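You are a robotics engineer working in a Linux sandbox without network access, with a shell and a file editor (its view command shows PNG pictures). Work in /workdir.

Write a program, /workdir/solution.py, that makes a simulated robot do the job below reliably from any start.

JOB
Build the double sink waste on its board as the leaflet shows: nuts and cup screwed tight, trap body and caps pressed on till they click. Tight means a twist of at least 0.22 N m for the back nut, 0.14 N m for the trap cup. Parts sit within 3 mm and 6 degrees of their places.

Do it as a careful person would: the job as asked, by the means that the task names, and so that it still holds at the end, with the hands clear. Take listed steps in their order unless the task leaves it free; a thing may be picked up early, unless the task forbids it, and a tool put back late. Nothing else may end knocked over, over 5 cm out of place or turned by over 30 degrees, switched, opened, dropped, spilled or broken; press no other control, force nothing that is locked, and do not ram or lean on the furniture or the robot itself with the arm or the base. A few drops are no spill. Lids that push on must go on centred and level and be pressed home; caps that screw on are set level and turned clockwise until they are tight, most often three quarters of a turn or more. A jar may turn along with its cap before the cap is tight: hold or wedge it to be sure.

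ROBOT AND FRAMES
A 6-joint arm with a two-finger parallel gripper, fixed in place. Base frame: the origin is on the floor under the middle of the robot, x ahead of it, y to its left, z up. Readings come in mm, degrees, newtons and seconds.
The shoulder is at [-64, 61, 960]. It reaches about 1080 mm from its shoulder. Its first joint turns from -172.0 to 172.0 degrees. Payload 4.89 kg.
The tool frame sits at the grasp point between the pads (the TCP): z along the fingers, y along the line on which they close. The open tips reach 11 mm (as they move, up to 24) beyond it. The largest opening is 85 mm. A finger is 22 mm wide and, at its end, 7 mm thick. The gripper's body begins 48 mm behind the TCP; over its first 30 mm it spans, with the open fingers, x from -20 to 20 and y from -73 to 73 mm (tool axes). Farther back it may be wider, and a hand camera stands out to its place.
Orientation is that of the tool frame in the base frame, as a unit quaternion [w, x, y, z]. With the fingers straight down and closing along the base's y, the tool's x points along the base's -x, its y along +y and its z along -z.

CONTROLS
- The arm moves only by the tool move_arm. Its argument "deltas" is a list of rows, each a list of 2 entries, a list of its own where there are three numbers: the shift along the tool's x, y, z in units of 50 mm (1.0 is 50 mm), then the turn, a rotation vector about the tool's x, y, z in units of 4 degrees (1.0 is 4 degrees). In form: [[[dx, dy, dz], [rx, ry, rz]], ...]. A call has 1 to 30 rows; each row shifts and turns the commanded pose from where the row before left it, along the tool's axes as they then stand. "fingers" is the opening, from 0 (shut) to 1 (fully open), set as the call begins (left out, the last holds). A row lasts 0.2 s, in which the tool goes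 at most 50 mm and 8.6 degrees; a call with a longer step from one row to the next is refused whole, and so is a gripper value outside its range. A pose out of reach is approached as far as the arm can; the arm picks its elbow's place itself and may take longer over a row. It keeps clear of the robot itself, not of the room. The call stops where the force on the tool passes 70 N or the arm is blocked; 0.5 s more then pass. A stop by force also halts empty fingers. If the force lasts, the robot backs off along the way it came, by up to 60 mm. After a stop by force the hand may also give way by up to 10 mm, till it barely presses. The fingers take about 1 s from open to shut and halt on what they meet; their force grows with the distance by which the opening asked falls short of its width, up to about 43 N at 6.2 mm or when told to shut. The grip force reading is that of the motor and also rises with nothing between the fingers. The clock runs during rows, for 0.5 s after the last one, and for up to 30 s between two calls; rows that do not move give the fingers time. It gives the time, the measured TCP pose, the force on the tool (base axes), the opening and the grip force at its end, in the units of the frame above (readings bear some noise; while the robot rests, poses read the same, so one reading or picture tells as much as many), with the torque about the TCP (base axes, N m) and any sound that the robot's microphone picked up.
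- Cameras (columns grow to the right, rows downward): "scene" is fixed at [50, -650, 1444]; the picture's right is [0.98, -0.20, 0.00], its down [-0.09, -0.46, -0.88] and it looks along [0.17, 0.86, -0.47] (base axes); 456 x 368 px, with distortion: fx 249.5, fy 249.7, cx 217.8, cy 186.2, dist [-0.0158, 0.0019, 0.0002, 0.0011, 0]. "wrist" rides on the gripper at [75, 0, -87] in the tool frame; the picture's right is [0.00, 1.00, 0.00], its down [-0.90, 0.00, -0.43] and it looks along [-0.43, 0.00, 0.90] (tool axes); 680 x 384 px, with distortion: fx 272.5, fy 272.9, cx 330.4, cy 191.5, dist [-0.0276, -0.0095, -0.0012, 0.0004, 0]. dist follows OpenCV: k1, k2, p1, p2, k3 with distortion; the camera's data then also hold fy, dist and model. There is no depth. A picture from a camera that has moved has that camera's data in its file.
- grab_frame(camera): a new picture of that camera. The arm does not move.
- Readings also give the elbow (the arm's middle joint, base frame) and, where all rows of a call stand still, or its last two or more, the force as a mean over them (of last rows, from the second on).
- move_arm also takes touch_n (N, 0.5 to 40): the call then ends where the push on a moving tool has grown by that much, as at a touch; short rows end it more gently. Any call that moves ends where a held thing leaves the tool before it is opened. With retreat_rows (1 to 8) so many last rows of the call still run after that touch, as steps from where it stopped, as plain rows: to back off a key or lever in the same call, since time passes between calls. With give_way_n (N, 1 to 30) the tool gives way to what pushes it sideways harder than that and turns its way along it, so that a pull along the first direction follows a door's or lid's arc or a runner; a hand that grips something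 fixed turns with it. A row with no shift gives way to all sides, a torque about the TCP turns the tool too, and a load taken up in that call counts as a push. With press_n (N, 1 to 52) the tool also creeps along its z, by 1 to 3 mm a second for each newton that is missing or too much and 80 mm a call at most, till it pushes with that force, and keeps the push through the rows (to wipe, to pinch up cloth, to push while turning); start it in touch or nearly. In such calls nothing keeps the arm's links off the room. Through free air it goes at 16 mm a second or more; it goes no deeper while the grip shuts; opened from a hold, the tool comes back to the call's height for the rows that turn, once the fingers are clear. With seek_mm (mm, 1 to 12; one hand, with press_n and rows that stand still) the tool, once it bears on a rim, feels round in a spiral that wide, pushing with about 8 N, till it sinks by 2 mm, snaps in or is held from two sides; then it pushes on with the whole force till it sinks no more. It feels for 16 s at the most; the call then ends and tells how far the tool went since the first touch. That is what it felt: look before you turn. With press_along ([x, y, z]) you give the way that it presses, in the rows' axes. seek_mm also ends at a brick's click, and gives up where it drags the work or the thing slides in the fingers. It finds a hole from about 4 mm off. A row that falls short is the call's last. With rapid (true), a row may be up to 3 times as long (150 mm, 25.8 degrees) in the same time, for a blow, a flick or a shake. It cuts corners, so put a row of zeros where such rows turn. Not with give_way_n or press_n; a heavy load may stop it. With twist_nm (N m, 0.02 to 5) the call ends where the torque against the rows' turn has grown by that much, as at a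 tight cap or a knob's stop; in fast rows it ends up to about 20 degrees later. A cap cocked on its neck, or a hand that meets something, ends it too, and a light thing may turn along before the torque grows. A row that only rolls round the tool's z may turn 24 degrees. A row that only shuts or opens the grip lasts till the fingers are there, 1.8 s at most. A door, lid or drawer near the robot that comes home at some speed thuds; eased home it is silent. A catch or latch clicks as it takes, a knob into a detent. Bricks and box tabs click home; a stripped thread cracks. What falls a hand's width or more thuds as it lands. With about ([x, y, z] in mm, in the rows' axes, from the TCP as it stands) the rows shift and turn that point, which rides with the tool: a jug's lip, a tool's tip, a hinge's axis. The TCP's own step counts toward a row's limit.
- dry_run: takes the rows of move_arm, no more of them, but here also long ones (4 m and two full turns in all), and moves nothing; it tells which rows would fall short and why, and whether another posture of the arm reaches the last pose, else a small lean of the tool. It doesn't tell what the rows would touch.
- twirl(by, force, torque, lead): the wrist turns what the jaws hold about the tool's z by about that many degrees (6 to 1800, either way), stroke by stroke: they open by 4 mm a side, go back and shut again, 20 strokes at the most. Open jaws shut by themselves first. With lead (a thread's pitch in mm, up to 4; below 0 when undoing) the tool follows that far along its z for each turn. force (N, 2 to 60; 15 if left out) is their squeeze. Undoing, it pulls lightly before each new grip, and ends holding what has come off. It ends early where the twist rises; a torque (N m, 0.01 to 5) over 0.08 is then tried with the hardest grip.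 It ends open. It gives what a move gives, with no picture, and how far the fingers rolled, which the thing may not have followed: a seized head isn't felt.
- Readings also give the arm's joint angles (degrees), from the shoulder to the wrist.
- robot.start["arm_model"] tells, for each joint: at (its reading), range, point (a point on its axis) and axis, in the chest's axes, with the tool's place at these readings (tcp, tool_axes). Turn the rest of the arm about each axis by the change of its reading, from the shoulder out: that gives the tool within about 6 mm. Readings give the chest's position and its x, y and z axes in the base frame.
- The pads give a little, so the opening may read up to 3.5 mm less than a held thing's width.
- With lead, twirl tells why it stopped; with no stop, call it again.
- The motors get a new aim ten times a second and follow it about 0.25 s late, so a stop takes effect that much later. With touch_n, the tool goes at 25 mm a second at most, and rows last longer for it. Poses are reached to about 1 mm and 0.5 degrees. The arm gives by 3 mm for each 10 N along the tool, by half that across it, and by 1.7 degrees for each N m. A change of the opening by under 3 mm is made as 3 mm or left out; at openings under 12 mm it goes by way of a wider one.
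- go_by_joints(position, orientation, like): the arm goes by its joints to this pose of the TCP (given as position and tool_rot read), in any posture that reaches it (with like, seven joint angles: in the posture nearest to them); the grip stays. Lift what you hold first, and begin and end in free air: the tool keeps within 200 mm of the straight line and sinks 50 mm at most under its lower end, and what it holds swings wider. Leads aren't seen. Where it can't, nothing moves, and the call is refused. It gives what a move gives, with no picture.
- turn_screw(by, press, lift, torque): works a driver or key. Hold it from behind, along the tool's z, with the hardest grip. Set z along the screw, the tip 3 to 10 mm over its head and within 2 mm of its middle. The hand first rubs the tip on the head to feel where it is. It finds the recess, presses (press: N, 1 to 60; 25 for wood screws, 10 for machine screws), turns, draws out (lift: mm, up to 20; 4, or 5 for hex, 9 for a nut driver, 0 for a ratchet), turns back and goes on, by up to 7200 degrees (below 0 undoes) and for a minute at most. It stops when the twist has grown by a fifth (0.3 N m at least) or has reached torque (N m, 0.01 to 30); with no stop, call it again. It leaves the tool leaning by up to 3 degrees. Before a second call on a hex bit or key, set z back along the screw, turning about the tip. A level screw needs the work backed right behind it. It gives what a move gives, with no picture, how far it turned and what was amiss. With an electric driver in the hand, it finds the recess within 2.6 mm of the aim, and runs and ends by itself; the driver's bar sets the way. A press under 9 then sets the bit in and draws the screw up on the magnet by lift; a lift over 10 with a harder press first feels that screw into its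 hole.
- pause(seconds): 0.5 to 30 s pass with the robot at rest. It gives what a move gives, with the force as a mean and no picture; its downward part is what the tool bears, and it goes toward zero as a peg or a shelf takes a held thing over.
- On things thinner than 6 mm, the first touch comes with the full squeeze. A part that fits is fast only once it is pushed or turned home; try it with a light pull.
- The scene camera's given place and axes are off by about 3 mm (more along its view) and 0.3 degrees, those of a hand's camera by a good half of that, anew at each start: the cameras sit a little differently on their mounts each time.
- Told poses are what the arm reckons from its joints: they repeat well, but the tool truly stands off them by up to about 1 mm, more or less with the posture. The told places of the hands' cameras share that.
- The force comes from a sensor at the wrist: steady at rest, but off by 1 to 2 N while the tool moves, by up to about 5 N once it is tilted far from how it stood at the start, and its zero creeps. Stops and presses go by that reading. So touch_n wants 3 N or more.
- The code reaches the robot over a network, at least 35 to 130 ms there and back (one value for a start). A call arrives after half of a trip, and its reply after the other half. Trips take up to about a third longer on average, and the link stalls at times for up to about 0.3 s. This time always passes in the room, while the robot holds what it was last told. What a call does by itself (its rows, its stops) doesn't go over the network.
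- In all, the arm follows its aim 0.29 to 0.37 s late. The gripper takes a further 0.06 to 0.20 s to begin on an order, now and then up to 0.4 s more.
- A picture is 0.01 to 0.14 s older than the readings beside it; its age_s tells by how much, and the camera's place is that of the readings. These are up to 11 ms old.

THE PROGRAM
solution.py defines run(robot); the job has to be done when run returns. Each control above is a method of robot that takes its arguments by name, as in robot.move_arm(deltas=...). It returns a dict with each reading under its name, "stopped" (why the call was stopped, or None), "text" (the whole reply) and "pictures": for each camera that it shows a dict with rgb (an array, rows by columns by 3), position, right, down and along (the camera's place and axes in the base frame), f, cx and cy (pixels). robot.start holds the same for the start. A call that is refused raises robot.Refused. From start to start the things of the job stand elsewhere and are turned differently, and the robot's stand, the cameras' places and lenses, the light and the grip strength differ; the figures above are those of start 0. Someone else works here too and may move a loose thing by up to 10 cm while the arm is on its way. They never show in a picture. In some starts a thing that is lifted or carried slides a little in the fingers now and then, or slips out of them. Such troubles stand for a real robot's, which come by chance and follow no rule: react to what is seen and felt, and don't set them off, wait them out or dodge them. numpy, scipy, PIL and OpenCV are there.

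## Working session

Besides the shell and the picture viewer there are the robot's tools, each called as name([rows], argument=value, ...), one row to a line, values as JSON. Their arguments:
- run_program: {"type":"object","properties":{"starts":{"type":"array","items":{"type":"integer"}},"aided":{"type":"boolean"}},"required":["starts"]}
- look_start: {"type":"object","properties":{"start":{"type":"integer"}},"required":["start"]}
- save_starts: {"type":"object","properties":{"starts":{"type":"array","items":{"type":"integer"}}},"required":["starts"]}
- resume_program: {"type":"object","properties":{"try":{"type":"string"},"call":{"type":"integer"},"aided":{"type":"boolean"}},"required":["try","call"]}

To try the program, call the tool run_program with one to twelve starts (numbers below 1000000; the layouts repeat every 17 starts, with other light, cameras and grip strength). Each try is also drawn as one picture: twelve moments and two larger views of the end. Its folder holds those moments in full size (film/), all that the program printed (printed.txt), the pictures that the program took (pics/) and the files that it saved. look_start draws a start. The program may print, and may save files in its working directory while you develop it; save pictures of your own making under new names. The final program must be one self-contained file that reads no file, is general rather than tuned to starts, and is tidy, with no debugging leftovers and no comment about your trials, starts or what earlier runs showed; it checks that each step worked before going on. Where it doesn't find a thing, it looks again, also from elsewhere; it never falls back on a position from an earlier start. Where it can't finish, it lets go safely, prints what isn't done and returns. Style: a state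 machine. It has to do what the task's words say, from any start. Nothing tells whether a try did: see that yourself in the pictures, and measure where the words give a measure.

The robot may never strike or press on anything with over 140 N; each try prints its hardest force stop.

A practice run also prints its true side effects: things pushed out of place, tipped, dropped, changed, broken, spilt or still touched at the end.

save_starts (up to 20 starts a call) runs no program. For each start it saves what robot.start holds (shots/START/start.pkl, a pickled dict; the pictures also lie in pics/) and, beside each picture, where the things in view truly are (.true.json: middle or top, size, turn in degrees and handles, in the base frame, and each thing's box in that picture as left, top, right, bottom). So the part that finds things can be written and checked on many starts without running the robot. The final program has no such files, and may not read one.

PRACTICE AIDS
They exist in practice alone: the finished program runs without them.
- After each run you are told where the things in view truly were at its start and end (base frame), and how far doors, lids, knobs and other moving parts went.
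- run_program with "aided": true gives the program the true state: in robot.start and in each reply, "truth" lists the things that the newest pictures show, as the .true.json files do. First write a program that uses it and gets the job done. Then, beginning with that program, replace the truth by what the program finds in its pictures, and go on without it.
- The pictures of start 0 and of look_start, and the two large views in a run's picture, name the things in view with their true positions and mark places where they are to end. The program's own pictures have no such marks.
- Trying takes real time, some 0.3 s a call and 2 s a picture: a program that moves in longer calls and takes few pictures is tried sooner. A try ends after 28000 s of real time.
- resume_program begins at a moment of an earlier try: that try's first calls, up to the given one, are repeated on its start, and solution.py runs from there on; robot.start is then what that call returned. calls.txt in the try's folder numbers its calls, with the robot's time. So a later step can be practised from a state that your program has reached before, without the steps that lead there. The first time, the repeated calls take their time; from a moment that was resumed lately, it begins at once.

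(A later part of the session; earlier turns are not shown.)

```bash
cd /workdir; cat src/c_parts.py
```

```text
# ---------------------------------------------------------------- the parts

@dataclass(frozen=True)
class Rod:
    """A cylinder in a part's frame, whose origin is under the part's axis. With no length it is a ball."""
    start: tuple
    end: tuple
    radius: float
    bore: float = 0.0

    def holds(self, points):
        """Which of these points lie in the rod's material."""
        span, offset = np.subtract(self.end, self.start), points - self.start
        along = offset @ unit(span)
        radius = np.linalg.norm(offset - along[..., None] * unit(span), axis=-1)
        return (radius <= self.radius) & (radius >= self.bore) & (along >= 0) & (along <= np.linalg.norm(span))

    def pierced(self, eye, points):
        """Which sight lines from the eye through these points pass through the rod."""
        start, span, rays = np.array(self.start), np.subtract(self.end, self.start), points - eye
        if not span.any():
            return np.linalg.norm(np.cross(start - eye, unit(rays)), axis=1) < self.radius - 0.05
        axis = unit(span)
        ends = np.sort(np.outer([(start - eye) @ axis, (start + span - eye) @ axis], 1 / (rays @ axis + 1e-9)), 0)
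        offset, across = np.cross(eye - start, axis), np.cross(rays, axis)
        nearest = np.clip(-(across @ offset) / ((across ** 2).sum(1) + 1e-9), *ends)
        return np.linalg.norm(offset + nearest[:, None] * across, axis=1) < self.radius - 0.05

    def outline(self, eye, spacing):
        """Rows of point, tangent and outward direction along the outline that the eye sees."""
        start, end = np.array(self.start, float), np.array(self.end, float)
        ball = self.start == self.end
        axis = unit(eye - start if ball else end - start)
        second = unit(np.cross(axis, (1, 0, 0) if ball else eye - start))
        first = np.cross(second, axis)
        distance, rows = (eye - start) @ first, []
        for radius, way in ((self.radius, 1), (self.bore, -1)):
            angles = np.linspace(0, 2 * np.pi, int(2 * np.pi * radius / spacing), endpoint=False)[:, None]
            radial = np.cos(angles) * first + np.sin(angles) * second
            if ball:
                sine = radius / np.linalg.norm(eye - start)
                rim = start + radius * (sine * axis + np.sqrt(max(0, 1 - sine ** 2)) * radial)
                return np.stack([rim, np.cross(axis, radial), radial], 1)
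            wall_seen = way * (distance * np.cos(angles[:, 0]) - radius) > 0
            for centre, face in ((start, -axis), (end, axis)):
                edge = radial[wall_seen != ((eye - centre) @ face > 0)]
                rows.append(np.stack([centre + radius * edge, np.cross(axis, edge), way * edge], 1))
        if distance > self.radius:
            line = np.linspace(start, end, int(np.linalg.norm(end - start) / spacing) + 2)[1:-1]
            for angle in np.arccos(self.radius / distance) * np.array([-1, 1]):
                radial = np.cos(angle) * first + np.sin(angle) * second
                rows.append(np.stack(np.broadcast_arrays(line + self.radius * radial, axis, radial), 1))
        return np.concatenate(rows)


def post(radius, low, high, x=0.0, **options):
    return Rod((x, 0, low), (x, 0, high), radius, **options)


@dataclass(frozen=True)
class Kind:
    """A kind of part. It is gripped where it is width across, with the fingertips at grip_level."""
    name: str
    count: int
    colour: str
    rods: tuple
    height: float
    radius: float
    width: float
    grip_level: float
    period: float = 0.0


def pipe_half(side):
    elbow = [post(20.3, z, z, side * x) for x, z in ((95, 46), (102.5, 44), (108, 38.5), (110, 31))]
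    return (post(25.3, 2, 23.3, side * 110), post(8.9, 60, 84.5, side * 68), *elbow)


GASKET = Kind("gasket", 2, "black", (post(29.8, 0, 7.7, bore=23.5),), 8, 29, 7.5, 2.0)
NUT = Kind("back nut", 2, "white", (post(29.5, 2, 14.7, bore=23.3),), 15, 29, 57.5, 4.0)
SEAL = Kind("seal ring", 2, "blue", (post(26, 0, 7.9, bore=20.1),), 8, 26, 51, 2.0)
CAP = Kind("blanking cap", 2, "grey", (post(13.5, 16.9, 17.2),), 18, 13.5, 27, 4.0)
TUBE = Kind("dip tube", 1, "white", (post(14.3, 2, 46.3),), 46, 14, 28, 32.0)
CUP = Kind("trap cup", 1, "white", (post(29.1, 1.5, 45.5),), 49, 29, 58.3, 25.0)
BODY = Kind("trap body", 1, "white",
            (post(28.9, 24, 56.5), post(26, 1.3, 24), post(25.1, 56.5, 68.3), Rod((20, 0, 41.5), (57.3, 0, 41.5), 15)),
            68, 29, 49.5, 59.0, 360)
PIPE = Kind("twin pipe", 1, "white",
            (Rod((-95, 0, 46), (95, 0, 46), 20.3), post(19.2, 60, 91), *pipe_half(-1), *pipe_half(1)),
            92, 25, 39, 75.0, 180)
KINDS = (PIPE, BODY, CUP, NUT, TUBE, CAP, GASKET, SEAL)
WASTE = Kind("waste", 2, "white", (post(42, 0, 22), post(23, 22, 47), post(19.5, 47, 77)), 77, 42, 39, 60.0)
BOARD_HEIGHT = 18.0


@dataclass(eq=False)
class Part:
    kind: Kind
    foot: np.ndarray
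    yaw: float = 0.0

    def to_base(self, points):
        return self.foot + np.asarray(points, float) @ rotation(self.yaw * UP).T

    def from_base(self, points):
        return (points - self.foot) @ rotation(self.yaw * UP)

    def pillars(self):
        """Upright cylinders (x, y, top, radius) that cover the part."""
        pillars = []
        for rod in self.kind.rods:
            start, end = self.to_base([rod.start, rod.end])
            if rod.start[2] != rod.end[2]:
                pillars.append((*end, rod.radius))
            else:
                count = 2 + int(apart(start, end) / 15)
                pillars += [(*(point + rod.radius * UP), rod.radius) for point in np.linspace(start, end, count)]
        return np.array(pillars)


def outline(rods, eye, spacing=4.0):
    """The outline of several rods together."""
    pieces = []
    for rod in rods:
        rows = rod.outline(eye, spacing)
        for other in rods:
            if other is not rod:
                rows = rows[~other.pierced(eye, rows[:, 0])]
        pieces.append(rows)
    return np.concatenate(pieces)


def ramp(values, low, high):
    return np.clip((values - low) / (high - low), 0, 1)


class Palette:
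    """Turns pictures into images in which parts of one colour stand out, whatever the light."""
    CONTRAST = {"white": 0.14, "grey": 0.1, "blue": 0.15, "black": 0.12}

    def __init__(self, view, board_points):
        colours = view.rgb[view.clear > 0]
        self.table = np.median(colours[colours[:, 2] > 1.1 * colours[:, 0]], 0).astype(np.float32)
        wood = sample(view.rgb, view.project(board_points)) / self.table
        self.wood = float(np.percentile(self._warmth(wood[:, 0], wood[:, 2]), 70))

    @staticmethod
    def _warmth(red, blue):
        return (red - blue) / (red + blue + 0.3)

    def image(self, view, name):
        """A colour's name gives its contrast image; with ' area', the likelihood of such a part at each pixel."""
        if not view.images:
            red, green, blue = np.moveaxis(view.rgb / self.table, 2, 0)
            warmth, light = self._warmth(red, blue) / self.wood, (green + blue) / 2
            white = np.minimum(warmth, 1.9 * (1 - warmth))
            black = ramp(-light, -0.55, -0.3)
            pale = np.maximum(ramp(white, 0.1, 0.28), ramp(-light, -0.35, -0.25))
            view.images = {"white": white, "grey": red - blue, "blue": blue - red, "black": -light,
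                           "white area": pale, "grey area": pale, "black area": black,
                           "blue area": ramp(blue - red, 0.15, 0.45), "not table": ramp(warmth, 0.15, 0.3)}
        return view.images[name]

    def on_plan(self, views, name, grid):
        """For each point of the grid, the least value that the image has there in any view; -1 if unseen."""
        least = np.full(grid.shape[:2], 2, np.float32)
        for view in views:
            pixels = view.project(grid)
            least = np.where(view.sees(pixels), np.minimum(least, sample(self.image(view, name), pixels)), least)
        return np.where(least > 1.5, -1, least)


def fit_part(guess, views, palette, others=(), searches=(8, 5, 3, 2), spread=(15, 15, 0.01, 15)):
    """Fits a part's place to its outline. Returns the part and the share of the outline that was found."""
    kind = guess.kind

    def contours(values):
        part, listed = Part(kind, values[:3], values[3]), []
        for view in views:
            rows = outline(kind.rods, part.from_base(view.eye))
            for other in others:
                if apart(other.foot, part.foot) < 300:
                    eye, points = other.from_base(view.eye), other.from_base(part.to_base(rows[:, 0]))
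                    rows = rows[~np.any([rod.pierced(eye, points) for rod in other.kind.rods], 0)]

            def trace(values, view=view, rows=rows):
                turned = rows @ rotation(values[3] * UP).T
                pixels, normals = trace_points(view, turned[:, 0] + values[:3], turned[:, 1], turned[:, 2])
                return pixels + values[4] * normals, normals
            if len(rows) and view.sees(trace(values)[0]).sum() > 5:
                listed.append((view, palette.image(view, kind.colour), palette.CONTRAST[kind.colour], trace))
        return listed

    spread = (*spread[:3], spread[3] if kind.period else 0.01, 0.25)
    values, shares = fit_edges(contours, [*guess.foot, guess.yaw, 0.0], spread, searches)
    hit, seen = np.sum(shares + [(0, 0)], 0)
    return Part(kind, values[:3], values[3]), hit / max(seen, 12)


def match(plan, inside, outside):
    """How much better the plan is filled under inside than under outside, with the pattern at each place."""
    def mean(image, kernel):
        return cv2.filter2D(image, -1, kernel.astype(np.float32) / kernel.sum(), borderType=cv2.BORDER_CONSTANT)
    return mean(np.maximum(plan, 0), inside) - mean(np.where(plan < 0, 0.3, plan).astype(np.float32), outside)


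def guess_places(kind, views, palette, middle, half_width, count):
    """Places round middle where the views hint at a part of this kind standing at middle's height."""
    cell = 2.5
    level = (kind.rods[0].start[2] + kind.rods[0].end[2]) / 2
    grid = plan_grid(middle, half_width, cell, middle[2] + level)
    plan = palette.on_plan(views, kind.colour + " area", grid)
    extent = max(np.hypot(*rod.end[:2]) + rod.radius for rod in kind.rods) + 10
    patch = plan_grid((0, 0), cell * np.ceil(extent / cell), cell, level)
    yaws, scores = np.arange(0, kind.period or 1, 5 if kind is PIPE else 15), []
    for yaw in yaws:
        inside = np.any([rod.holds(patch @ rotation(yaw * UP)) for rod in kind.rods], 0)
        margin = cell * ndimage.distance_transform_edt(~inside)
        scores.append(match(plan, inside, (margin > 3) & (margin < 9)))
    best = np.max(scores, 0)
    return [Part(kind, at_height(grid[index], middle[2]), yaws[np.argmax([score[index] for score in scores])])
            for index in peaks(best - 0.25, 9, count)]


def overlap(part, other):
    """How deep two parts' plans reach into each other; below zero, the room between them."""
    mine, theirs = part.pillars(), other.pillars()
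    distance = np.linalg.norm(mine[:, None, :2] - theirs[:, :2], axis=-1)
    return (mine[:, None, 3] + theirs[:, 3] - distance).max()


def find_parts(kind, views, palette, middle, half_width, known, least=0.6):
    """Parts of this kind round middle that are none of the known ones, the clearest first."""
    def is_known(part, others):
        return any(overlap(part, other) > 8 for other in others if other.kind is not WASTE or kind is not PIPE)

    guesses = [guess for guess in guess_places(kind, views, palette, middle, half_width, 40)
               if not is_known(guess, known)]
    fits = []
    for guess in guesses[:kind.count + 4]:
        near = sorted((view for view in views if view.sees(view.project(guess.foot[None]))[0]),
                      key=lambda view: np.linalg.norm(view.eye - guess.foot))[:4]
        fits.append(fit_part(guess, near, palette, known, searches=(6, 4, 2, 2)))
    found = []
    for part, share in sorted(fits, key=lambda fit: -fit[1]):
        if share >= least and not is_known(part, [*known, *found]):
            found.append(part)
    return found


def find_leaflet(views, palette, middle, back):
    """Upright cylinders that cover the leaflet, which leans back behind the board; none if it is not seen."""
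    cell, half_width = 4.0, 210.0
    grid = plan_grid(middle + 200 * heading(back), 400, cell, middle[2] + 5)
    plan = palette.on_plan(views, "not table", grid)
    best_score, best = 0.35, None
    for yaw in back + np.arange(-15, 16, 1.5):
        depth, width = np.moveaxis(plan_grid((0, 0), 252, cell, 0) @ rotation(yaw * UP), 2, 0)[:2]
        inside = (depth > 0) & (depth < 40) & (abs(width) < half_width)
        before = (depth > -14) & (depth < -2) & (abs(width) < half_width)
        beside = (depth > 0) & (depth < 40) & (abs(abs(width) - half_width - 15) < 13)
        score = (match(plan, inside, before) + match(plan, inside, beside)) / 2
        score[(grid - middle) @ heading(back) < 90] = 0
        if score.max() > best_score:
            best_score, best = score.max(), (grid[np.unravel_index(score.argmax(), score.shape)], yaw)
    if best is None:
        return np.zeros((0, 4))
    foot, yaw = best
    return np.array([(*(foot + (depth + 8) * heading(yaw) + width * heading(yaw + 90) + (1.96 * depth + 12) * UP), 10)
                     for depth in np.linspace(0, 128, 12) for width in np.linspace(-203, 203, 30)])
```

```bash
cd /workdir; cat dev/hook.py dev/collect.py dev/data.py; cat /tmp/sv.py; cat /tmp/f1.py; cat dev/show.sh
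```

```text
# ---- development logging
import pickle
np.set_printoptions(suppress=True,precision=2,linewidth=200)
LOG=[]
_pic=Arm.picture
def _picture(self,tag=''):
    o=self.robot.grab_frame(camera='wrist'); P=o['pictures']['wrist']; self.truth=o.get('truth')
    LOG.append(dict(P,at=self.pose.at.copy(),yaw=self.pose.yaw,lean=self.pose.lean.copy(),truth=o.get('truth'),gap=self.gap,tag=tag or getattr(self,'tag',''))); return P
Arm.picture=_picture
def save_log(**kw):
    L=[dict(P,rgb=cv2.imencode('.png',P['rgb'])[1]) for P in LOG]
    pickle.dump(dict(kw,pics=L),open('log.pkl','wb'))
def run(robot):
    a=Arm(robot); K=a.linkage
    az=table_direction(robot.start['pictures'],K.hub)
    def polar(az,r,z,lean=0): return Pose(at_height(K.hub+r*heading(az),z),az,lean_toward(az,lean))
    def look(tag,mount=np.zeros(6)): return View(a.picture(tag),a.pose,a.gap,mount)
    az0=K.azimuth(a.pose.at); r0=apart(a.pose.at,K.hub)
    a.move(*[polar(az0+(az-az0)*s,r0+(720-r0)*s,1100) for s in (0,.25,.5,.75,1)])
    tops=spot_wastes(look('over')); print('az',az,'tops',tops)
    if tops is None: save_log(); return
    mid=tops.mean(0); azb=K.azimuth(mid)
    for d,r,l in ((-30,520,0),(0,520,0),(30,520,0),(27,780,10),(9,780,10),(-9,780,10),(-27,780,10)):
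        a.move(polar(azb+d,r,1015,l)); look('survey')
    back=bearing(tops[1]-tops[0])+90; back=azb+wrap(2*(back-azb))/2; z=tops[0][2]
    V=[]
    a.move(Pose(at_height(mid,1015),back))
    for p,h,y in ((mid,110,0),(tops[0],60,0),(tops[0],60,-120),(tops[1],60,-120),(tops[1],60,0),(tops[1],60,120),(tops[0],60,120)):
        a.move(Pose(at_height(p,z+h),back+y),turn=8); V.append(look('cal'))
    t,mount,q=calibrate(V,tops); print('cal',t,mount,q,apart(*t))
    a.move(Pose(at_height(mid,960),back))
    T={}
    for P in LOG:
        for x in P['truth']: T[tuple(x['centre'])]=x
    for x in sorted(T.values(),key=lambda x:K.azimuth(np.array(x['centre']))):
        if x['name']=='leaflet': continue
        c=np.array(x['centre'],float); aa=K.azimuth(c)
        g=Pose(at_height(c,max(880,x['foot_top_z'][1]+85)),aa)
        if x['name']=='twin pipe': g=Pose(at_height(c,920),aa+wrap(2*(x['yaw']+90-aa))/2)
        a.move(K.within_reach(g)); look('close '+x['name'])
    save_log(tops=t,mount=mount,things=list(T.values()),hub=K.hub)
import sys,glob,pickle,numpy as np,cv2,os
sys.path.insert(0,'/workdir/dev')
from mont import mont
_src=''.join(open(f).read() for f in sorted(glob.glob('/workdir/src/*.py')))
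open(f'/tmp/S_mod{os.getpid()}.py','w').write(_src); os.replace(f'/tmp/S_mod{os.getpid()}.py','/tmp/S_mod.py'); sys.path.insert(0,'/tmp'); sys.dont_write_bytecode=True; cv2.setNumThreads(1)
from S_mod import *
np.set_printoptions(suppress=True,precision=2,linewidth=200)
def load(path):
    d=pickle.load(open(path,'rb'))
    for P in d['pics']: P['rgb']=cv2.imdecode(P['rgb'],1)
    return d
def dataset(n):
    d=load(sorted(glob.glob(f'/workdir/runs/02[0-3]_start{n+34}/log.pkl'))[-1])
    d['mount']=d['mount'].copy(); d['mount'][2]=d['tops'][0][2]-795.5; d['tops'][:,2]=795.5
    for P in d['pics']: P['view']=View(P,Pose(P['at'],P['yaw'],P['lean']),P['gap'],d['mount'])
    a,b=d['tops']; mid=(a+b)/2; back=bearing(b-a)+90; azb=bearing(mid-d['hub']); d['back']=azb+wrap(2*(back-azb))/2; d['mid']=mid
    return d
def axis_of(t):
    c=np.array(t['centre'],float); c[2]=t['foot_top_z'][0]
    if t['name']=='trap body': c-=14.5*heading(t['yaw']+90)
    return c
BY={k.name:k for k in KINDS}
def true_part(t): return Part(BY[t['name']],axis_of(t),t['yaw']+(90 if t['name']=='trap body' else 0))
def overlay(v,part,size=(120,120),z=3,gain=1.2):
    rows=outline(part.kind.rods,part.from_base(v.eye),2.5); px=v.project(part.to_base(rows[:,0])); c=np.round((px.min(0)+px.max(0))/2)
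    im=cv2.getRectSubPix(v.rgb,size,tuple(c))[...,::-1]; im=cv2.resize(im,None,fx=z,fy=z,interpolation=cv2.INTER_CUBIC); im=(im*gain).clip(0,255).astype(np.uint8)
    for p in px:
        q=(p-c+(np.array(size)-1)/2+.5)*z-.5; cv2.circle(im,tuple(np.round(q*16).astype(int)),14,(0,0,255),-1,cv2.LINE_AA,4)
    return im[::-1,::-1].copy()
def palette_of(d):
    a,b=d['tops']; return Palette(d['pics'][0]['view'],a+np.linspace(.3,.7,25)[:,None]*(b-a)-57.5*UP)
import sys,time; sys.path.insert(0,'/workdir/dev')
from data import *
for n in range(int(sys.argv[1]),17,2):
    d=dataset(n); V=[P['view'] for P in d['pics'] if P['tag'] in('survey','over')]; pal=palette_of(d); t0=time.time()
    true=[true_part(t) for t in d['things'] if t['name']!='leaflet']
    mid=at_height(d['mid'],720); known=[Part(WASTE,at_height(t,720)) for t in d['tops']]; s=''
    for k in KINDS:
        F=find_parts(k,V,pal,mid,560,known,least=0.3)
        for i,f in enumerate(F):
            near = sorted((view for view in V if view.sees(view.project(f.foot[None]))[0]),key=lambda view: np.linalg.norm(view.eye - f.foot))[:4]
            q=fit_part(f,near,pal,known,searches=(2,))[1]
            e=min(apart(f.foot,t.foot) for t in true if t.kind is k)
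            if i<k.count: s+=' %s %.2f%s'%(k.name.split()[-1][:4],q,'' if e<3 else '!!%.0f'%e)
            else: s+=' [x%.2f]'%q
        if len(F)<k.count: s+=' MISSING '+k.name
        known+=F[:k.count]
    L=find_leaflet(V,pal,mid,d['back']); T=[t for t in d['things'] if t['name']=='leaflet'][0]
    print(n,'%.0fs'%(time.time()-t0),s,'leaf',np.round((L[:30,:3].mean(0)-T['centre'])@rotation(d['back']*UP))[:2] if len(L) else None,flush=True)
import sys; sys.path.insert(0,'/workdir/dev')
from data import *
R={}; ims=[]; ims2=[]
for n in range(17):
    d=dataset(n); pal=Palette([P['view'] for P in d['pics'] if P['tag']=='survey'])
    parts=[true_part(t) for t in d['things'] if t['name']!='leaflet']
    for P in d['pics']:
        if not P['tag'].startswith('close'): continue
        t=min([p for p in parts if p.kind.name==P['tag'][6:]],key=lambda p:apart(p.foot,P['at']))
        g=Part(t.kind,t.foot+[2,-2,0],t.yaw+3)
        f,q=fit_part(g,[P['view']],pal,[p for p in parts if p is not t])
        e=(f.foot-t.foot)@P['view'].tool_axes
        R.setdefault(t.kind.name,[]).append([e[0],e[1],wrap(f.yaw-t.yaw) if t.kind.period else 0,q])
        if t.kind is PIPE and n in(3,8): ims.append(overlay(P['view'],f,(440,150),3,1))
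        if t.kind is TUBE and n in(1,5,8) and 0: ims2.append(overlay(P['view'],f,(146,146),3))
for k,r in R.items():
    r=np.array(r); print('%-13s'%k,'mean',r.mean(0),'sd',r.std(0),'max',abs(r).max(0),'minq %.2f'%r[:,3].min())
cv2.imwrite('/workdir/pics/m.png',mont(ims,1))
#!/bin/bash
r=$(ls -d runs/* | tail -1); cut -c1-${2:-250} $r/printed.txt | sed 's/ e \[[^]]*\] \[[^]]*\]//; s/{.mean force[^}]*\]}//' | tail -${1:-60}
```

```bash
cd /workdir; cat dev/lib1.py | head -150; ls runs; ls runs/018*; cat runs/018*/printed.txt | cut -c1-260 | tail -40
```

```text
import numpy as np, cv2, pickle, time
from scipy.spatial.transform import Rotation as Rot
np.set_printoptions(suppress=True)
DOWN=np.diag([-1.,1,-1]); Z=[[0,0,0],[0,0,0]]
def turn(v): return Rot.from_rotvec(np.asarray(v,float),degrees=True).as_matrix()
def turn_of(R): return Rot.from_matrix(R).as_rotvec(degrees=True)
def att(yaw,lean=(0,0)): return turn([lean[0],lean[1],0])@turn([0,0,yaw])@DOWN
def tip(w): return np.sqrt(57.15**2-(w/2-5)**2)-31.9
def wrap(a): return (a+180)%360-180
def split(R,near):
    z=-R[:,2]; ax=np.cross([0,0,1],z); s=np.linalg.norm(ax)
    lean=ax[:2]/max(s,1e-9)*np.degrees(np.arctan2(s,z[2]))
    Y=turn([lean[0],lean[1],0]).T@R@DOWN
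    return near+wrap(np.degrees(np.arctan2(Y[1,0],Y[0,0]))-near),lean
class Arm:
    def __init__(s,robot):
        s.r=robot; s.log=[]; s.take(robot.start); s.sync(); s.goal=(s.yaw,np.zeros(2))
    def take(s,o):
        q=o['tool_rot']; s.o=o; s.p=np.array(o['position'],float); s.R=Rot.from_quat([*q[1:],q[0]]).as_matrix()
        j=o['joint angles']; s.myaw,s.mlean=split(s.R,j[0]-j[-1]); s.F=np.array(o.get('mean force',o['force'])); return o
    def sync(s): s.cp=s.p.copy(); s.yaw=s.myaw; s.lean=s.mlean.copy()
    def go(s,p=None,yaw=None,lean=None,step=45,ang=None,still=0,quiet=False,**kw):
        p=s.cp.copy() if p is None else np.array(p,float)
        yaw=s.goal[0] if yaw is None else yaw; lean=s.goal[1] if lean is None else np.array(lean,float); s.goal=(yaw,lean)
        d=p-s.cp; dy=yaw-s.yaw; dl=lean-s.lean; ang=ang or 8
        n=int(max(1,np.ceil(np.linalg.norm(d)/step),np.ceil(np.hypot(dy,np.linalg.norm(dl))/ang)))
        rows=[];R=att(s.yaw,s.lean)
        for i in range(1,n+1):
            R2=att(s.yaw+dy*i/n,s.lean+dl*i/n); rows.append([(R.T@d/n/50).tolist(),(turn_of(R.T@R2)/4).tolist()]); R=R2
        rows+=[Z]*still
        while rows:
            o=s.take(s.r.move_arm(deltas=rows[:30],**kw)); rows=rows[30:]
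            if o['stopped']: break
        if o['stopped']:
            if "row's line" in o['stopped'] and abs(dy)<2:
                t=np.clip((s.p-s.cp)@d/max(d@d,1e-9),0,1); s.cp=s.cp+t*d; s.yaw+=t*dy; s.lean=s.lean+t*dl
            else: s.sync()
        else:
            s.cp=p; s.yaw=yaw; s.lean=lean.copy()
            if 'press_n' in kw: s.cp[2]=s.p[2]-.3*s.F[2]
            elif np.linalg.norm(s.F)<2:
                e=s.p-s.cp; s.cp=s.cp+e*(1 if np.linalg.norm(e)>1.6 else .2)
                s.yaw+=.2*(s.myaw-s.yaw); s.lean+=.2*(s.mlean-s.lean)
        if not quiet or o['stopped']: s.say('go')
        return o
    def still(s,n=3,quiet=False,**kw):
        s.take(s.r.move_arm(deltas=[Z]*n,**kw))
        if 'press_n' in kw: s.cp=s.p-s.F*[.15,.15,.3]
        if not quiet: s.say('still',*[f'{k}={v:.2f}' for k,v in kw.items()])
    def say(s,*a):
        o=s.o
        ex={k:v for k,v in o.items() if k not in('time_s','position','force','moment','finger_gap','finger_force','stopped','text','pictures','tool_rot','joint angles','elbow','chest position','chest axes','truth','arm_model',"joints allow a turn about the tool's z of",'mean force') and not k.startswith('stopped in')}
        print(*a,o['time_s'],o['position'],f'y{s.myaw:.1f}','F',o['force'],'Mz',o['moment'][2],'g',o['finger_gap'],o['finger_force'],(o['stopped'] or '').replace('the force on the tool changed by as much as was asked','TOUCH').replace("; the commanded pose now lies on the row's line, as far along as the tool got",''),ex or '')
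    def pic(s,cam='wrist'):
        o=s.r.grab_frame(camera=cam); P=o['pictures'][cam]; s.truth=o.get('truth')
        s.log.append(dict(P,p=s.p.copy(),R=s.R.copy(),truth=o.get('truth'),gap=s.o['finger_gap'])); return P
    def tell(s,name,near):
        s.pic(); c=[t for t in s.truth if t['name']==name]
        t=min(c,key=lambda t:np.linalg.norm(np.array(t['centre'][:2])-np.array(near)[:2]))
        print('   TRUE',name,t['centre'],'tilt',t['tilt'],'yaw',t['yaw'],t['foot_top_z']); return t
    def save(s,name='pics.pkl'): pickle.dump(s.log,open(name,'wb'))
    def fine(s,p,lead=6,**kw):
        p=np.array(p,float); s.go(p+[0,0,lead+4],quiet=True); s.go(p+[0,0,lead],quiet=True,step=4)
        s.go(p-(s.p-s.cp),step=3,touch_n=5,**kw)
WA=np.array([660.,189.7]); WB=np.array([659.8,409.7]); WM=(WA+WB)/2
002_start1
003_start2
004_start2
005_start2
006_start2
007_start2
008_start2
009_start19
010_start19
011_start19
012_start19
013_start19
014_start19
015_start19
016_start19
017_start19
018_start19
019_start19
020_start34
020_start40
020_start43
021_start35
021_start36
021_start37
021_start38
021_start39
021_start41
021_start42
022_start44
022_start45
022_start46
022_start47
022_start48
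022_start49
022_start50
023_start41
023_start44
calls.txt
film
film.png
pics
pics.pkl
printed.txt
solution.py
go 548.6 [660.5, 300.1, 924.4] y0.3 F [-0.6, -0.2, 6.8] Mz 0.03 g 49.1 32.7  
still fingers=0.76 551.2 [660.4, 300.1, 924.4] y0.3 F [-0.4, -0.2, -0.6] Mz 0.01 g 65.1 0.0  
   TRUE trap body [675.0, 300.0, 880.0] tilt 0 yaw -89.0 [846.0, 914.0]
   TRUE dip tube [786.0, -50.0, 743.0] tilt 0 yaw 33.0 [720.0, 766.0]
go 559.9 [785.8, -50.1, 778.8] y0.3 F [-0.1, 0.1, 0.1] Mz 0.02 g 45.2 0.1  
still fingers=0.00 561.7 [785.7, -50.3, 778.6] y0.3 F [-0.2, -0.2, -0.7] Mz 0.01 g 27.7 33.0  
go 569.8 [660.5, 300.3, 978.5] y0.3 F [-0.4, 0.2, -0.6] Mz 0.01 g 27.7 33.0  
   TRUE dip tube [661.0, 300.0, 943.0] tilt 0 yaw 33.0 [920.0, 966.0]
go 573.6 [660.5, 300.4, 952.9] y0.3 F [-0.4, 0.0, 0.8] Mz 0.02 g 27.7 33.0 stopped in row 16: TOUCH 
   TRUE dip tube [661.0, 300.0, 917.0] tilt 0 yaw 33.0 [894.0, 940.0]
go 574.7 [660.5, 300.1, 952.9] y0.3 F [-0.9, -1.1, 4.6] Mz 0.0 g 27.7 32.7  
go 575.7 [660.6, 300.1, 952.9] y0.2 F [-1.2, -0.7, 8.1] Mz 0.0 g 27.7 32.9  
   TRUE dip tube [661.0, 300.0, 917.0] tilt 0 yaw 32.0 [894.0, 940.0]
go 576.8 [660.6, 300.1, 953.0] y0.3 F [-0.5, -0.2, 0.3] Mz 0.01 g 27.7 32.8  
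still fingers=0.53 578.3 [660.6, 300.1, 953.0] y0.3 F [-0.6, 0.2, 0.0] Mz 0.0 g 44.9 0.2  
   TRUE dip tube [661.0, 301.0, 917.0] tilt 0 yaw 32.0 [894.0, 940.0]
   TRUE trap cup [669.0, -79.0, 744.0] tilt 0 yaw -149.0 [720.0, 769.0]
go 588.0 [669.1, -79.5, 765.4] y0.3 F [-0.3, -0.1, 0.0] Mz 0.02 g 74.1 0.1  
still fingers=0.00 589.8 [669.1, -79.5, 765.6] y0.3 F [-0.2, -0.2, 0.0] Mz 0.01 g 58.5 31.8  
go 600.4 [660.2, 300.5, 970.3] y149.7 F [-0.4, 0.1, -0.7] Mz 0.03 g 58.5 32.1  
   TRUE trap cup [660.0, 301.0, 949.0] tilt 0 yaw 0.0 [925.0, 974.0]
go 603.2 [660.2, 300.7, 954.9] y149.7 F [-0.3, -0.4, 0.7] Mz 0.01 g 58.5 32.2 stopped in row 11: TOUCH 
   TRUE trap cup [660.0, 301.0, 934.0] tilt 0 yaw 0.0 [909.0, 958.0]
```

View /workdir/start0/pics/000_scene.png

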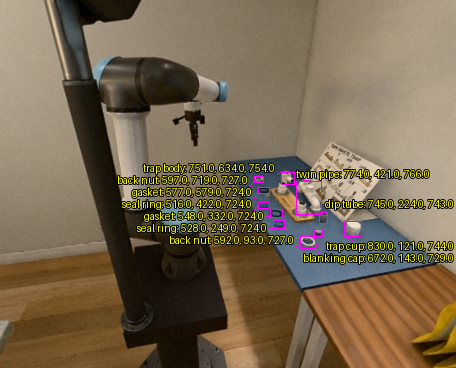

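```bash
cd /workdir; for r in 012 013 014 015 017 019; do echo "=== $r"; sed -n '/^def run/,$p' runs/${r}_*/solution.py | cut -c1-240; done
```

```text
=== 012
def run(robot):
    a=Arm(robot)
    a.go(a.cp+[0,0,5],DOWN,quiet=True)
    a.go([*WA,840],DOWN,quiet=True); a.go([*WA,840],Rz(150)@DOWN,fingers=70/85,quiet=True)
    W=np.array([660,189.8])
    a.go([*W,790],step=10,quiet=True); fine(a,[*W,774]); a.still(2,fingers=0)
    for k in range(10):
        a.go(a.cp-[0,0,.19],Rz(-30)@a.goalR,ang=8,twist_nm=0.2,still=0); 
        if a.o['stopped']: break
    tell(a,'back nut',W)
    a.still(2,fingers=68/85); a.go(a.cp,Rz(60)@DOWN,quiet=True); a.still(2,fingers=0)
    for k in range(22):
        a.go(a.cp,Rz(-4)@a.goalR,ang=2,quiet=True); print(k,a.o['moment'],a.o['force'],round(np.degrees(np.arctan2(-a.R[1,0],-a.R[0,0])),1),a.o['stopped'],a.o['text'].split('chest axes')[1][55:])
    tell(a,'back nut',W)
=== 013
def run(robot):
    a=Arm(robot); W=WA
    a.go([*WA,840],yaw=150,fingers=70/85,quiet=True)
    a.go([*W,790],step=10,quiet=True); a.fine([*W,776.5]); a.still(2,fingers=0)
    a.go(a.cp-[0,0,1.8],yaw=-140,ang=8,twist_nm=0.15)
    a.tell('back nut',W)
    a.still(2,fingers=68/85); a.go([*W,774.5],yaw=150,quiet=True); a.still(2,fingers=0)
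    a.go(yaw=40,ang=3,twist_nm=0.1)
    for k in range(30):
        a.go(yaw=a.myaw-5 if k==0 else a.goal[0]-5,ang=2.6)
    a.tell('back nut',W)
=== 014
def run(robot):
    a=Arm(robot)
    a.still(3,fingers=70/85); a.go([*WA,850],quiet=True); a.go(yaw=0,quiet=True)
    for S,W in (((572,93),WA),((569,547),WB)):
        a.go([*S,850],fingers=63/85,quiet=True); t=a.tell('seal ring',S); S=t['centre'][:2]
        a.go([*S,760],quiet=True); a.fine([*S,721.5+tip(51)]); a.still(2,fingers=0)
        a.go([*S,850],step=25,quiet=True); a.go([*W,850],quiet=True); a.go([*W,830],quiet=True); a.fine([*W,822]); a.tell('seal ring',W)
        a.go(a.cp-[0,0,32],step=4,touch_n=5); a.tell('seal ring',W)
        a.still(2,fingers=60/85); a.go([*W,850],quiet=True); a.tell('seal ring',W)
    P=(769,387)
    a.go([*P,870],yaw=5,fingers=55/85,quiet=True); t=a.tell('twin pipe',P); P=t['centre'][:2]
    a.fine([*P,794+tip(39)],lead=20); a.still(2,fingers=0)
    a.go(a.cp+[0,0,100],step=15); a.tell('twin pipe',P)
    a.go([*WM,a.cp[2]],yaw=0,step=25); a.go([*WM,905],step=5); a.tell('twin pipe',WM); a.pic('scene')
    a.go([*WM,850],step=4,touch_n=6); a.tell('twin pipe',WM)
    a.still(5,press_n=15); a.tell('twin pipe',WM)
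    a.still(5,press_n=30); a.tell('twin pipe',WM)
    a.still(3,fingers=55/85); a.go([*WM,930]); a.tell('twin pipe',WM)
    a.save()
=== 015
def run(robot):
    a=Arm(robot)
    for y in (0,90,-90):
      for s in (-1,1):
        a.go([*(WM+[0,s*68]),905],yaw=y,fingers=1,quiet=True); a.pic()
    a.go(yaw=0,quiet=True)
    for S,N in (((560,312),WM+[0,-68]),((533,385),WM+[0,68])):
        a.go([*a.cp[:2],920],quiet=True);a.go([*S,920],fingers=42/85,quiet=True); a.go([*S,790],quiet=True); t=a.tell('blanking cap',S); S=t['centre'][:2]
        a.fine([*S,725+tip(27)]); a.still(2,fingers=0)
        a.go([*S,920],step=25,quiet=True); a.go([*N,920],quiet=True); a.fine([*N,895]); a.tell('blanking cap',N)
        a.go(a.cp-[0,0,25],step=2,touch_n=4); a.tell('blanking cap',N)
        for k in range(8):
            a.go(a.cp-[0,0,2],step=2)
            if a.F[2]>35: break
        a.tell('blanking cap',N)
        a.go(a.p+[0,0,0.5]);
        a.still(2,fingers=42/85); a.go([*N,920],quiet=True); a.tell('blanking cap',N)
    a.save()
=== 017
def run(robot):
    a=Arm(robot); M=WM+[0.5,0]
    S=np.array([741.4,642.5]); az=53.3; th=40; yaw=az-180
    lean=th*np.array([np.sin(np.radians(az)),-np.cos(np.radians(az))]); R=att(yaw,lean)
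    corner=R@[-11,0,tip(51)]; G=np.array([*S,779])-corner; print(corner,G)
    a.go([640,520,940],yaw=yaw,lean=lean,fingers=70/85)
    a.go(G+[0,0,50]); a.tell('trap body',S); print(a.o['joint angles'])
    a.fine(G); a.still(2,fingers=0); a.tell('trap body',S); a.pic('scene')
    a.go(G+[0,0,30],step=15); S2=np.array([600,600]); G2=np.array([*S2,779])-corner
    a.go(G2+[0,0,30],step=30); a.tell('trap body',S2); a.go(G2-[0,0,3],step=3,touch_n=4); a.still(2,fingers=70/85); a.go(G2+[0,0,60]); t=a.tell('trap body',S2)
    o=np.radians(t['yaw']+90); S=np.array(t['centre'][:2])-14.5*np.array([np.cos(o),np.sin(o)])
    a.go([*S,880],yaw=t['yaw']+90,lean=(0,0))
    a.go([*S,830],quiet=True); a.fine([*S,777+tip(51)]); a.still(2,fingers=0); a.tell('trap body',S)
    a.go([*S,850],step=20); a.go([*S,970],step=30); a.go([*M,970],yaw=0,step=30); a.fine([*M,952]); a.tell('trap body',M); a.pic('scene')
    a.go(a.cp-[0,0,32],step=2,touch_n=4); a.tell('trap body',M)
    for k in range(10):
        a.go(a.cp-[0,0,2],step=2)
        if a.F[2]>35 or a.o.get('heard'): break
    a.tell('trap body',M)
    a.save()
=== 019
def run(robot):
    a=Arm(robot); M=a.p[:2].copy(); a.cp[2]-=.5
    for k in range(6):
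        for y in (80,10,-60,-130):
            o=a.go(yaw=y,ang=8,twist_nm=0.1,press_n=4)
            if o['stopped']: break
        a.tell('trap cup',M); a.tell('trap body',M)
        if o['stopped']: break
        a.still(2,fingers=70/85); a.go([*M,a.p[2]],yaw=150,ang=20,quiet=True); a.still(2,fingers=0)
    for k in range(8):
        a.go(yaw=a.myaw-3 if k==0 else a.goal[0]-3,ang=2.6); a.tell('trap body',M)
        if abs(a.o['moment'][2])>.4: break
    a.tell('trap cup',M)
    a.save()
```

```bash
cd /workdir; cat runs/013*/printed.txt | cut -c1-200 | sed -n '1,200p' | grep -v TRUE | tail -75
```

```text
go 267.9 [659.6, 189.9, 776.0] y150.1 F [0.2, 0.0, -0.1] Mz 0.0 g 69.0 0.1  
still fingers=0.00 269.4 [659.8, 190.2, 776.4] y150.1 F [-0.4, 0.2, 0.3] Mz -0.04 g 57.7 32.2  
go 281.7 [660.1, 189.4, 774.7] y-139.9 F [0.8, -1.2, -5.5] Mz 0.04 g 57.7 32.4  
still fingers=0.80 285.2 [660.0, 189.4, 772.6] y-139.9 F [-0.1, -0.4, -0.3] Mz 0.03 g 68.6 0.0  
still fingers=0.00 296.4 [660.1, 190.0, 776.8] y150.2 F [-0.4, -0.1, 0.0] Mz 0.0 g 57.3 32.7  
go 304.6 [660.6, 190.1, 776.3] y79.0 F [1.3, 0.7, -0.8] Mz -0.11 g 57.3 32.7 stopped in row 25: the torque grew by the amount asked; the commanded pose is now the measured one 
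go 305.7 [660.6, 190.2, 776.3] y74.7 F [-3.1, -0.2, 3.1] Mz 0.28 g 57.3 32.3  
go 306.9 [660.7, 190.2, 776.2] y70.2 F [2.5, -0.8, -0.7] Mz 0.55 g 57.3 32.4  
go 308.1 [660.8, 190.4, 776.2] y65.7 F [0.1, -0.4, -0.7] Mz 0.82 g 57.3 32.6  
go 309.5 [661.0, 190.6, 776.1] y60.7 F [-0.5, -0.6, -0.1] Mz 1.01 g 58.1 33.1  
go 310.8 [660.8, 190.2, 775.9] y54.5 F [0.3, -0.8, -0.9] Mz 0.72 g 58.5 32.7  
go 312.9 [661.0, 190.3, 776.1] y48.8 F [-1.3, -0.2, -0.7] Mz 0.43 g 58.1 32.6  
go 314.1 [660.9, 190.1, 776.5] y43.9 F [0.0, -0.9, -0.8] Mz 0.42 g 57.7 32.8  
go 315.3 [661.0, 190.2, 776.8] y40.2 F [0.5, -0.3, -1.1] Mz 0.89 g 57.7 32.8  
go 317.6 [660.9, 189.9, 776.7] y33.9 F [0.1, -0.4, 0.1] Mz 0.53 g 58.5 33.2  
go 318.7 [660.8, 189.8, 776.6] y29.3 F [2.9, -0.9, -0.7] Mz 0.66 g 58.5 32.8  
go 319.9 [660.7, 189.8, 776.6] y24.1 F [0.9, -1.6, -0.4] Mz 0.49 g 58.1 32.7  
go 321.1 [660.8, 189.8, 776.6] y19.1 F [0.6, -0.8, -0.6] Mz 0.58 g 57.3 32.4  
go 322.2 [660.9, 189.8, 776.6] y15.1 F [0.6, -1.4, -1.0] Mz 0.99 g 57.7 32.3  
go 323.6 [660.9, 189.8, 776.5] y9.1 F [0.2, -1.1, -0.6] Mz 0.75 g 58.5 32.4  
go 324.8 [660.7, 189.7, 776.4] y4.2 F [-0.1, -1.0, -0.5] Mz 0.61 g 58.5 32.8  
go 326.0 [660.8, 189.7, 776.4] y-1.5 F [0.0, -0.6, -0.3] Mz 0.36 g 57.7 32.8  
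go 327.1 [660.7, 189.7, 776.5] y-5.7 F [-0.1, -1.1, -0.6] Mz 0.82 g 57.3 32.5  
go 328.3 [660.7, 189.7, 776.4] y-10.6 F [-0.1, -0.8, -0.3] Mz 0.9 g 58.1 32.6  
go 329.5 [660.6, 189.7, 776.3] y-16.0 F [-0.2, -1.0, -0.4] Mz 0.72 g 58.5 32.1  
go 330.7 [660.6, 189.7, 776.3] y-21.3 F [-0.3, -1.2, -0.3] Mz 0.56 g 58.1 33.2  
go 331.8 [660.5, 189.7, 776.4] y-26.3 F [-1.7, -1.7, 1.5] Mz 0.3 g 57.7 33.5  
go 333.0 [660.3, 189.9, 776.3] y-30.3 F [-0.1, -0.7, -0.6] Mz 1.02 g 57.7 32.8  
go 334.2 [660.1, 190.0, 776.2] y-36.0 F [-0.2, -0.9, -0.7] Mz 0.82 g 58.5 32.2  
go 335.4 [660.1, 190.1, 776.1] y-41.2 F [-0.1, -0.5, -0.3] Mz 0.65 g 58.5 33.8  
go 336.5 [659.8, 190.2, 776.2] y-46.7 F [0.1, -0.6, -0.6] Mz 0.39 g 58.1 33.4  
go 337.7 [659.7, 190.4, 776.2] y-50.8 F [-0.3, -0.3, 1.0] Mz 0.67 g 57.3 31.9  
go 338.9 [660.1, 190.1, 776.1] y-55.5 F [-0.8, -1.1, -0.7] Mz 0.98 g 58.1 32.6  
go 340.1 [660.0, 190.2, 776.0] y-61.0 F [0.2, -0.3, -0.5] Mz 0.75 g 58.5 32.7  
go 341.2 [660.0, 190.4, 776.0] y-66.6 F [-0.3, -0.1, -0.5] Mz 0.57 g 58.1 33.1  
go 342.4 [660.0, 190.6, 776.1] y-71.7 F [1.3, -0.2, -0.4] Mz 0.39 g 57.7 32.8  
```

```bash
cd /workdir; for r in 009 010 011; do echo "=== $r"; sed -n '/^def run/,$p' runs/${r}_*/solution.py | cut -c1-240; done; cat runs/011*/printed.txt | cut -c1-220 | head -70
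```

```text
=== 009
def run(robot):
    a=Arm(robot)
    ring(a,'gasket',[553,-62],WA,29,49)
    a.go([553,630,840])
    ring(a,'gasket',[553,630],WB,29,49)
    a.go([531,211,840])
    nut(a,[531,211],WA)
    for k in range(5):
        a.go(a.cp,Rz(-30)@a.goalR,ang=7.5,press_n=5,twist_nm=0.3); a.cp[2]=a.p[2]; tell(a,'back nut',WA)
    a.save()
=== 010
def run(robot):
    a=Arm(robot)
    ringA(a,'gasket',[553,-62],WA,29,30)
    a.go([553,630,840],quiet=True)
    ringA(a,'gasket',[553,630],WB,29,30)
    a.go([572,93,840],quiet=True)
    ringA(a,'seal ring',[572,93],WA,25.5,27)
    a.go([569,547,840],quiet=True)
    ringA(a,'seal ring',[569,547],WB,25.5,27)
    a.save()
=== 011
def run(robot):
    a=Arm(robot)
    gasket(a,[553,-62],WA)
    a.go([553,630,840],quiet=True)
    gasket(a,[553,630],WB)
    for c,W in (([531,211],WA),([512,464],WB)):
        a.go([*c,840],DOWN,quiet=True)
        nut(a,c,W)
        t0=a.o['time_s']
        for k in range(4):
            o=a.take(robot.twirl(by=1080,force=20,torque=0.3,lead=2.5)); a.sync(); print(o['text']); tell(a,'back nut',W); a.pic()
            if o['stopped']: break
        a.still(3,fingers=70/85)
        a.go([*W,840],quiet=True)
    a.save()
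still {'fingers': 0.0} | t 7.5 p [552.8, -35.7, 746.8] e [-0.2  0.6 -0.2] [-0.  -0.4 -0.1] F [0.1, -0.2, -0.4] M [0.04, -0.01, 0.02] g 8.6 32.7 {'mean force': [-0.14, 0.19, -0.23]}
go [660.  213.3 822.9] | t 15.6 p [659.9, 213.1, 822.4] e [-0.1 -0.2 -0.4] [ 0.1  0.2 -0.1] F [-0.5, 0.0, -0.1] M [-0.01, -0.08, 0.02] g 8.6 32.8 
still {'fingers': 0.19} | t 16.9 p [659.8, 213.4, 822.5] e [-0.2  0.1 -0.3] [-0.  -0.3 -0.1] F [-0.3, 0.2, -0.2] M [-0.02, -0.05, 0.02] g 16.4 0.1 {'mean force': [-0.13, 0.23, -0.04]}
   TRUE gasket [659.0, 189.0, 763.0] [58.0, 58.0, 8.0] tilt 20 yaw -92.0 [747.0, 780.0]
STOP: stopped in row 6: the force on the tool changed by as much as was asked; the commanded pose now lies on the row's line, as far along as the tool got
go [659.7 188.7 785. ] | t 22.9 p [660.6, 189.3, 795.4] e [ 0.7  0.4 -0. ] [ 0.2 -0.3 -0.1] F [0.0, 0.6, 0.5] M [-0.04, -0.04, 0.02] g 44.5 0.5 
   TRUE gasket [659.0, 189.0, 769.0] [58.0, 58.0, 8.0] tilt 0 yaw -93.0 [765.0, 773.0]
STOP: stopped in row 7: the force on the tool changed by as much as was asked; the commanded pose now lies on the row's line, as far along as the tool got
go [659.9 189.1 785. ] | t 31.1 p [660.5, 189.4, 787.4] e [ 0.6  0.3 -0. ] [ 0.1 -0.   0. ] F [0.4, 0.2, 0.1] M [-0.02, 0.02, 0.03] g 44.9 1.3 
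   TRUE gasket [660.0, 190.0, 746.0] [58.0, 58.0, 8.0] tilt 0 yaw -93.0 [742.0, 750.0]
still {'fingers': 0.0} | t 43.4 p [553.0, 655.9, 747.1] e [-0.   0.3  0.1] [0.2 0.1 0.1] F [-0.1, 0.5, -0.1] M [-0.07, -0.01, 0.02] g 8.6 32.9 {'mean force': [0.04, 0.09, -0.05]}
go [659.2 433.2 822.5] | t 49.6 p [659.2, 433.2, 822.9] e [ 0.  -0.   0.3] [-0.1  0.1  0.2] F [-0.4, 0.5, -0.1] M [-0.07, -0.08, 0.04] g 8.6 32.7 
still {'fingers': 0.19} | t 51.0 p [659.1, 433.3, 823.0] e [-0.1  0.1  0.4] [-0.1 -0.5  0.2] F [0.0, 0.4, -0.5] M [-0.07, -0.01, 0.03] g 16.4 0.0 {'mean force': [-0.21, 0.5, -0.28]}
   TRUE gasket [659.0, 409.0, 764.0] [58.0, 58.0, 8.0] tilt 19 yaw -88.0 [747.0, 780.0]
STOP: stopped in row 7: the force on the tool changed by as much as was asked; the commanded pose now lies on the row's line, as far along as the tool got
go [659.4 408.8 785. ] | t 57.5 p [659.7, 409.6, 788.1] e [ 0.2  0.8 -0. ] [0.1 0.  0.3] F [0.1, 0.4, 1.0] M [-0.02, -0.02, 0.03] g 44.5 0.1 
   TRUE gasket [660.0, 410.0, 746.0] [58.0, 58.0, 8.0] tilt 0 yaw -91.0 [742.0, 750.0]
go [531. 211. 800.] | t 63.4 p [531.0, 211.0, 799.7] e [ 0.   0.  -0.2] [ 0.1 -0.2  0.2] F [-0.1, 0.0, 0.1] M [-0.02, -0.01, 0.01] g 72.5 0.0 
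go [531.  211.  742.4] | t 66.5 p [530.8, 211.1, 742.2] e [-0.2  0.1 -0.2] [ 0.1 -0.1 -0.2] F [0.2, 0.4, -0.1] M [-0.08, 0.02, 0.02] g 72.5 0.1 
still {'fingers': 0.0} | t 68.6 p [530.7, 211.0, 742.2] e [-0.2 -0.  -0.2] [ 0.1 -0.1 -0.2] F [0.0, 0.4, -0.4] M [-0.09, 0.0, 0.03] g 58.1 31.8 {'mean force': [0.04, 0.28, -0.1]}
   TRUE back nut [531.0, 211.0, 728.0] [57.0, 57.0, 15.0] tilt 0 yaw -86.0 [720.0, 735.0]
go [660. 189. 835.] | t 71.5 p [660.8, 188.4, 834.5] e [ 0.6 -0.4 -0.4] [-0.2  0.2  0.2] F [-0.2, 0.1, -0.4] M [-0.03, -0.04, 0.04] g 58.1 31.9 
   TRUE back nut [661.0, 189.0, 820.0] [57.0, 57.0, 15.0] tilt 0 yaw -85.0 [812.0, 827.0]
STOP: stopped in row 19: the force on the tool changed by as much as was asked; the commanded pose now lies on the row's line, as far along as the tool got
go [660. 189. 765.] | t 76.0 p [660.9, 189.1, 786.8] e [ 0.8  0.1 -0. ] [0.1 0.  0.2] F [-0.4, 0.6, -0.4] M [-0.02, -0.07, 0.0] g 58.1 32.8 
   TRUE back nut [661.0, 189.0, 772.0] [57.0, 57.0, 15.0] tilt 1 yaw -85.0 [764.0, 780.0]
time_s: 143.2
position: [661.5, 190.4, 790.4]
tool_rot: [-0.002, -0.259, 0.966, -0.002]
force: [-1.0, 0.1, 0.3]
mean force: [-0.19, -0.19, 1.14]
moment: [-0.02, -0.1, 0.08]
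finger_gap: 38.6
finger_force: 32.2
joint angles: [5.4, 34.5, 0.0, 100.6, 134.9, 90.3, -24.6]
elbow: [299.0, 29.9, 1310.0]
chest position: [-0.1, -0.0, 960.1]
chest axes: [[1.0, 0.0, 0.0], [0.0, 1.0, 0.0], [0.0, 0.0, 1.0]]
fingers rolled: 870.0
strokes: 6
stopped: the grip shut on nothing
   TRUE back nut [660.0, 190.0, 760.0] [57.0, 57.0, 15.0] tilt 0 yaw 125.0 [752.0, 767.0]
still {'fingers': 0.82} | t 145.5 p [661.5, 190.4, 790.4] e [0. 0. 0.] [0. 0. 0.] F [-0.3, -0.1, -0.2] M [0.0, -0.06, 0.02] g 70.6 0.1 {'mean force': [-0.12, -0.22, -0.36]}
go [512. 464. 800.] | t 151.1 p [512.5, 463.5, 800.3] e [ 0.4 -0.4  0.2] [-0.2  0.   0.1] F [0.0, -0.4, -0.3] M [0.04, -0.01, 0.04] g 70.6 0.0 
go [512.  464.  742.4] | t 155.1 p [511.1, 464.1, 742.5] e [-0.7  0.1  0.1] [ 0.2 -0.   0.1] F [0.2, 0.0, -0.5] M [-0.02, 0.02, 0.04] g 70.6 0.2 
still {'fingers': 0.0} | t 157.4 p [511.1, 464.1, 742.6] e [-0.7  0.1  0.2] [ 0.2 -0.   0.1] F [-0.1, -0.1, -0.1] M [0.0, -0.02, 0.03] g 58.1 32.0 {'mean force': [-0.02, -0.16, -0.12]}
   TRUE back nut [512.0, 464.0, 727.0] [57.0, 57.0, 15.0] tilt 0 yaw 163.0 [720.0, 735.0]
go [659.6 409.  835. ] | t 160.4 p [659.5, 408.6, 835.1] e [-0.1 -0.3  0.1] [-0.1  0.   0. ] F [0.4, 0.4, -0.4] M [-0.1, 0.03, 0.02] g 58.1 31.8 
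   TRUE back nut [660.0, 408.0, 819.0] [57.0, 57.0, 15.0] tilt 0 yaw 163.0 [812.0, 827.0]
STOP: stopped in row 21: the force on the tool changed by as much as was asked; the commanded pose now lies on the row's line, as far along as the tool got
go [659.6 409.  765. ] | t 165.4 p [659.3, 410.0, 779.7] e [-0.3  1.   0. ] [ 0.1 -0.1  0.1] F [1.2, 3.0, 0.3] M [0.06, 0.03, 0.03] g 58.1 31.6 
   TRUE back nut [660.0, 410.0, 764.0] [57.0, 57.0, 15.0] tilt 0 yaw 162.0 [757.0, 772.0]
time_s: 231.2
position: [660.4, 410.3, 775.4]
tool_rot: [0.003, 0.903, 0.43, 0.005]
force: [-0.3, 0.0, -0.4]
mean force: [0.03, -0.01, -0.5]
moment: [0.0, -0.05, 0.03]
finger_gap: 72.2
finger_force: 0.2
joint angles: [23.9, 45.6, 0.0, 82.3, 128.5, 90.4, 152.9]
elbow: [334.9, 129.1, 1256.8]
chest position: [-0.1, -0.0, 960.1]
chest axes: [[1.0, 0.0, 0.0], [0.0, 1.0, 0.0], [0.0, 0.0, 1.0]]
fingers rolled: 1030.0
strokes: 7
   TRUE back nut [660.0, 410.0, 758.0] [57.0, 57.0, 15.0] tilt 0 yaw -148.0 [750.0, 765.0]
time_s: 254.6
position: [660.2, 410.2, 775.4]
tool_rot: [0.005, -0.464, 0.886, -0.004]
```

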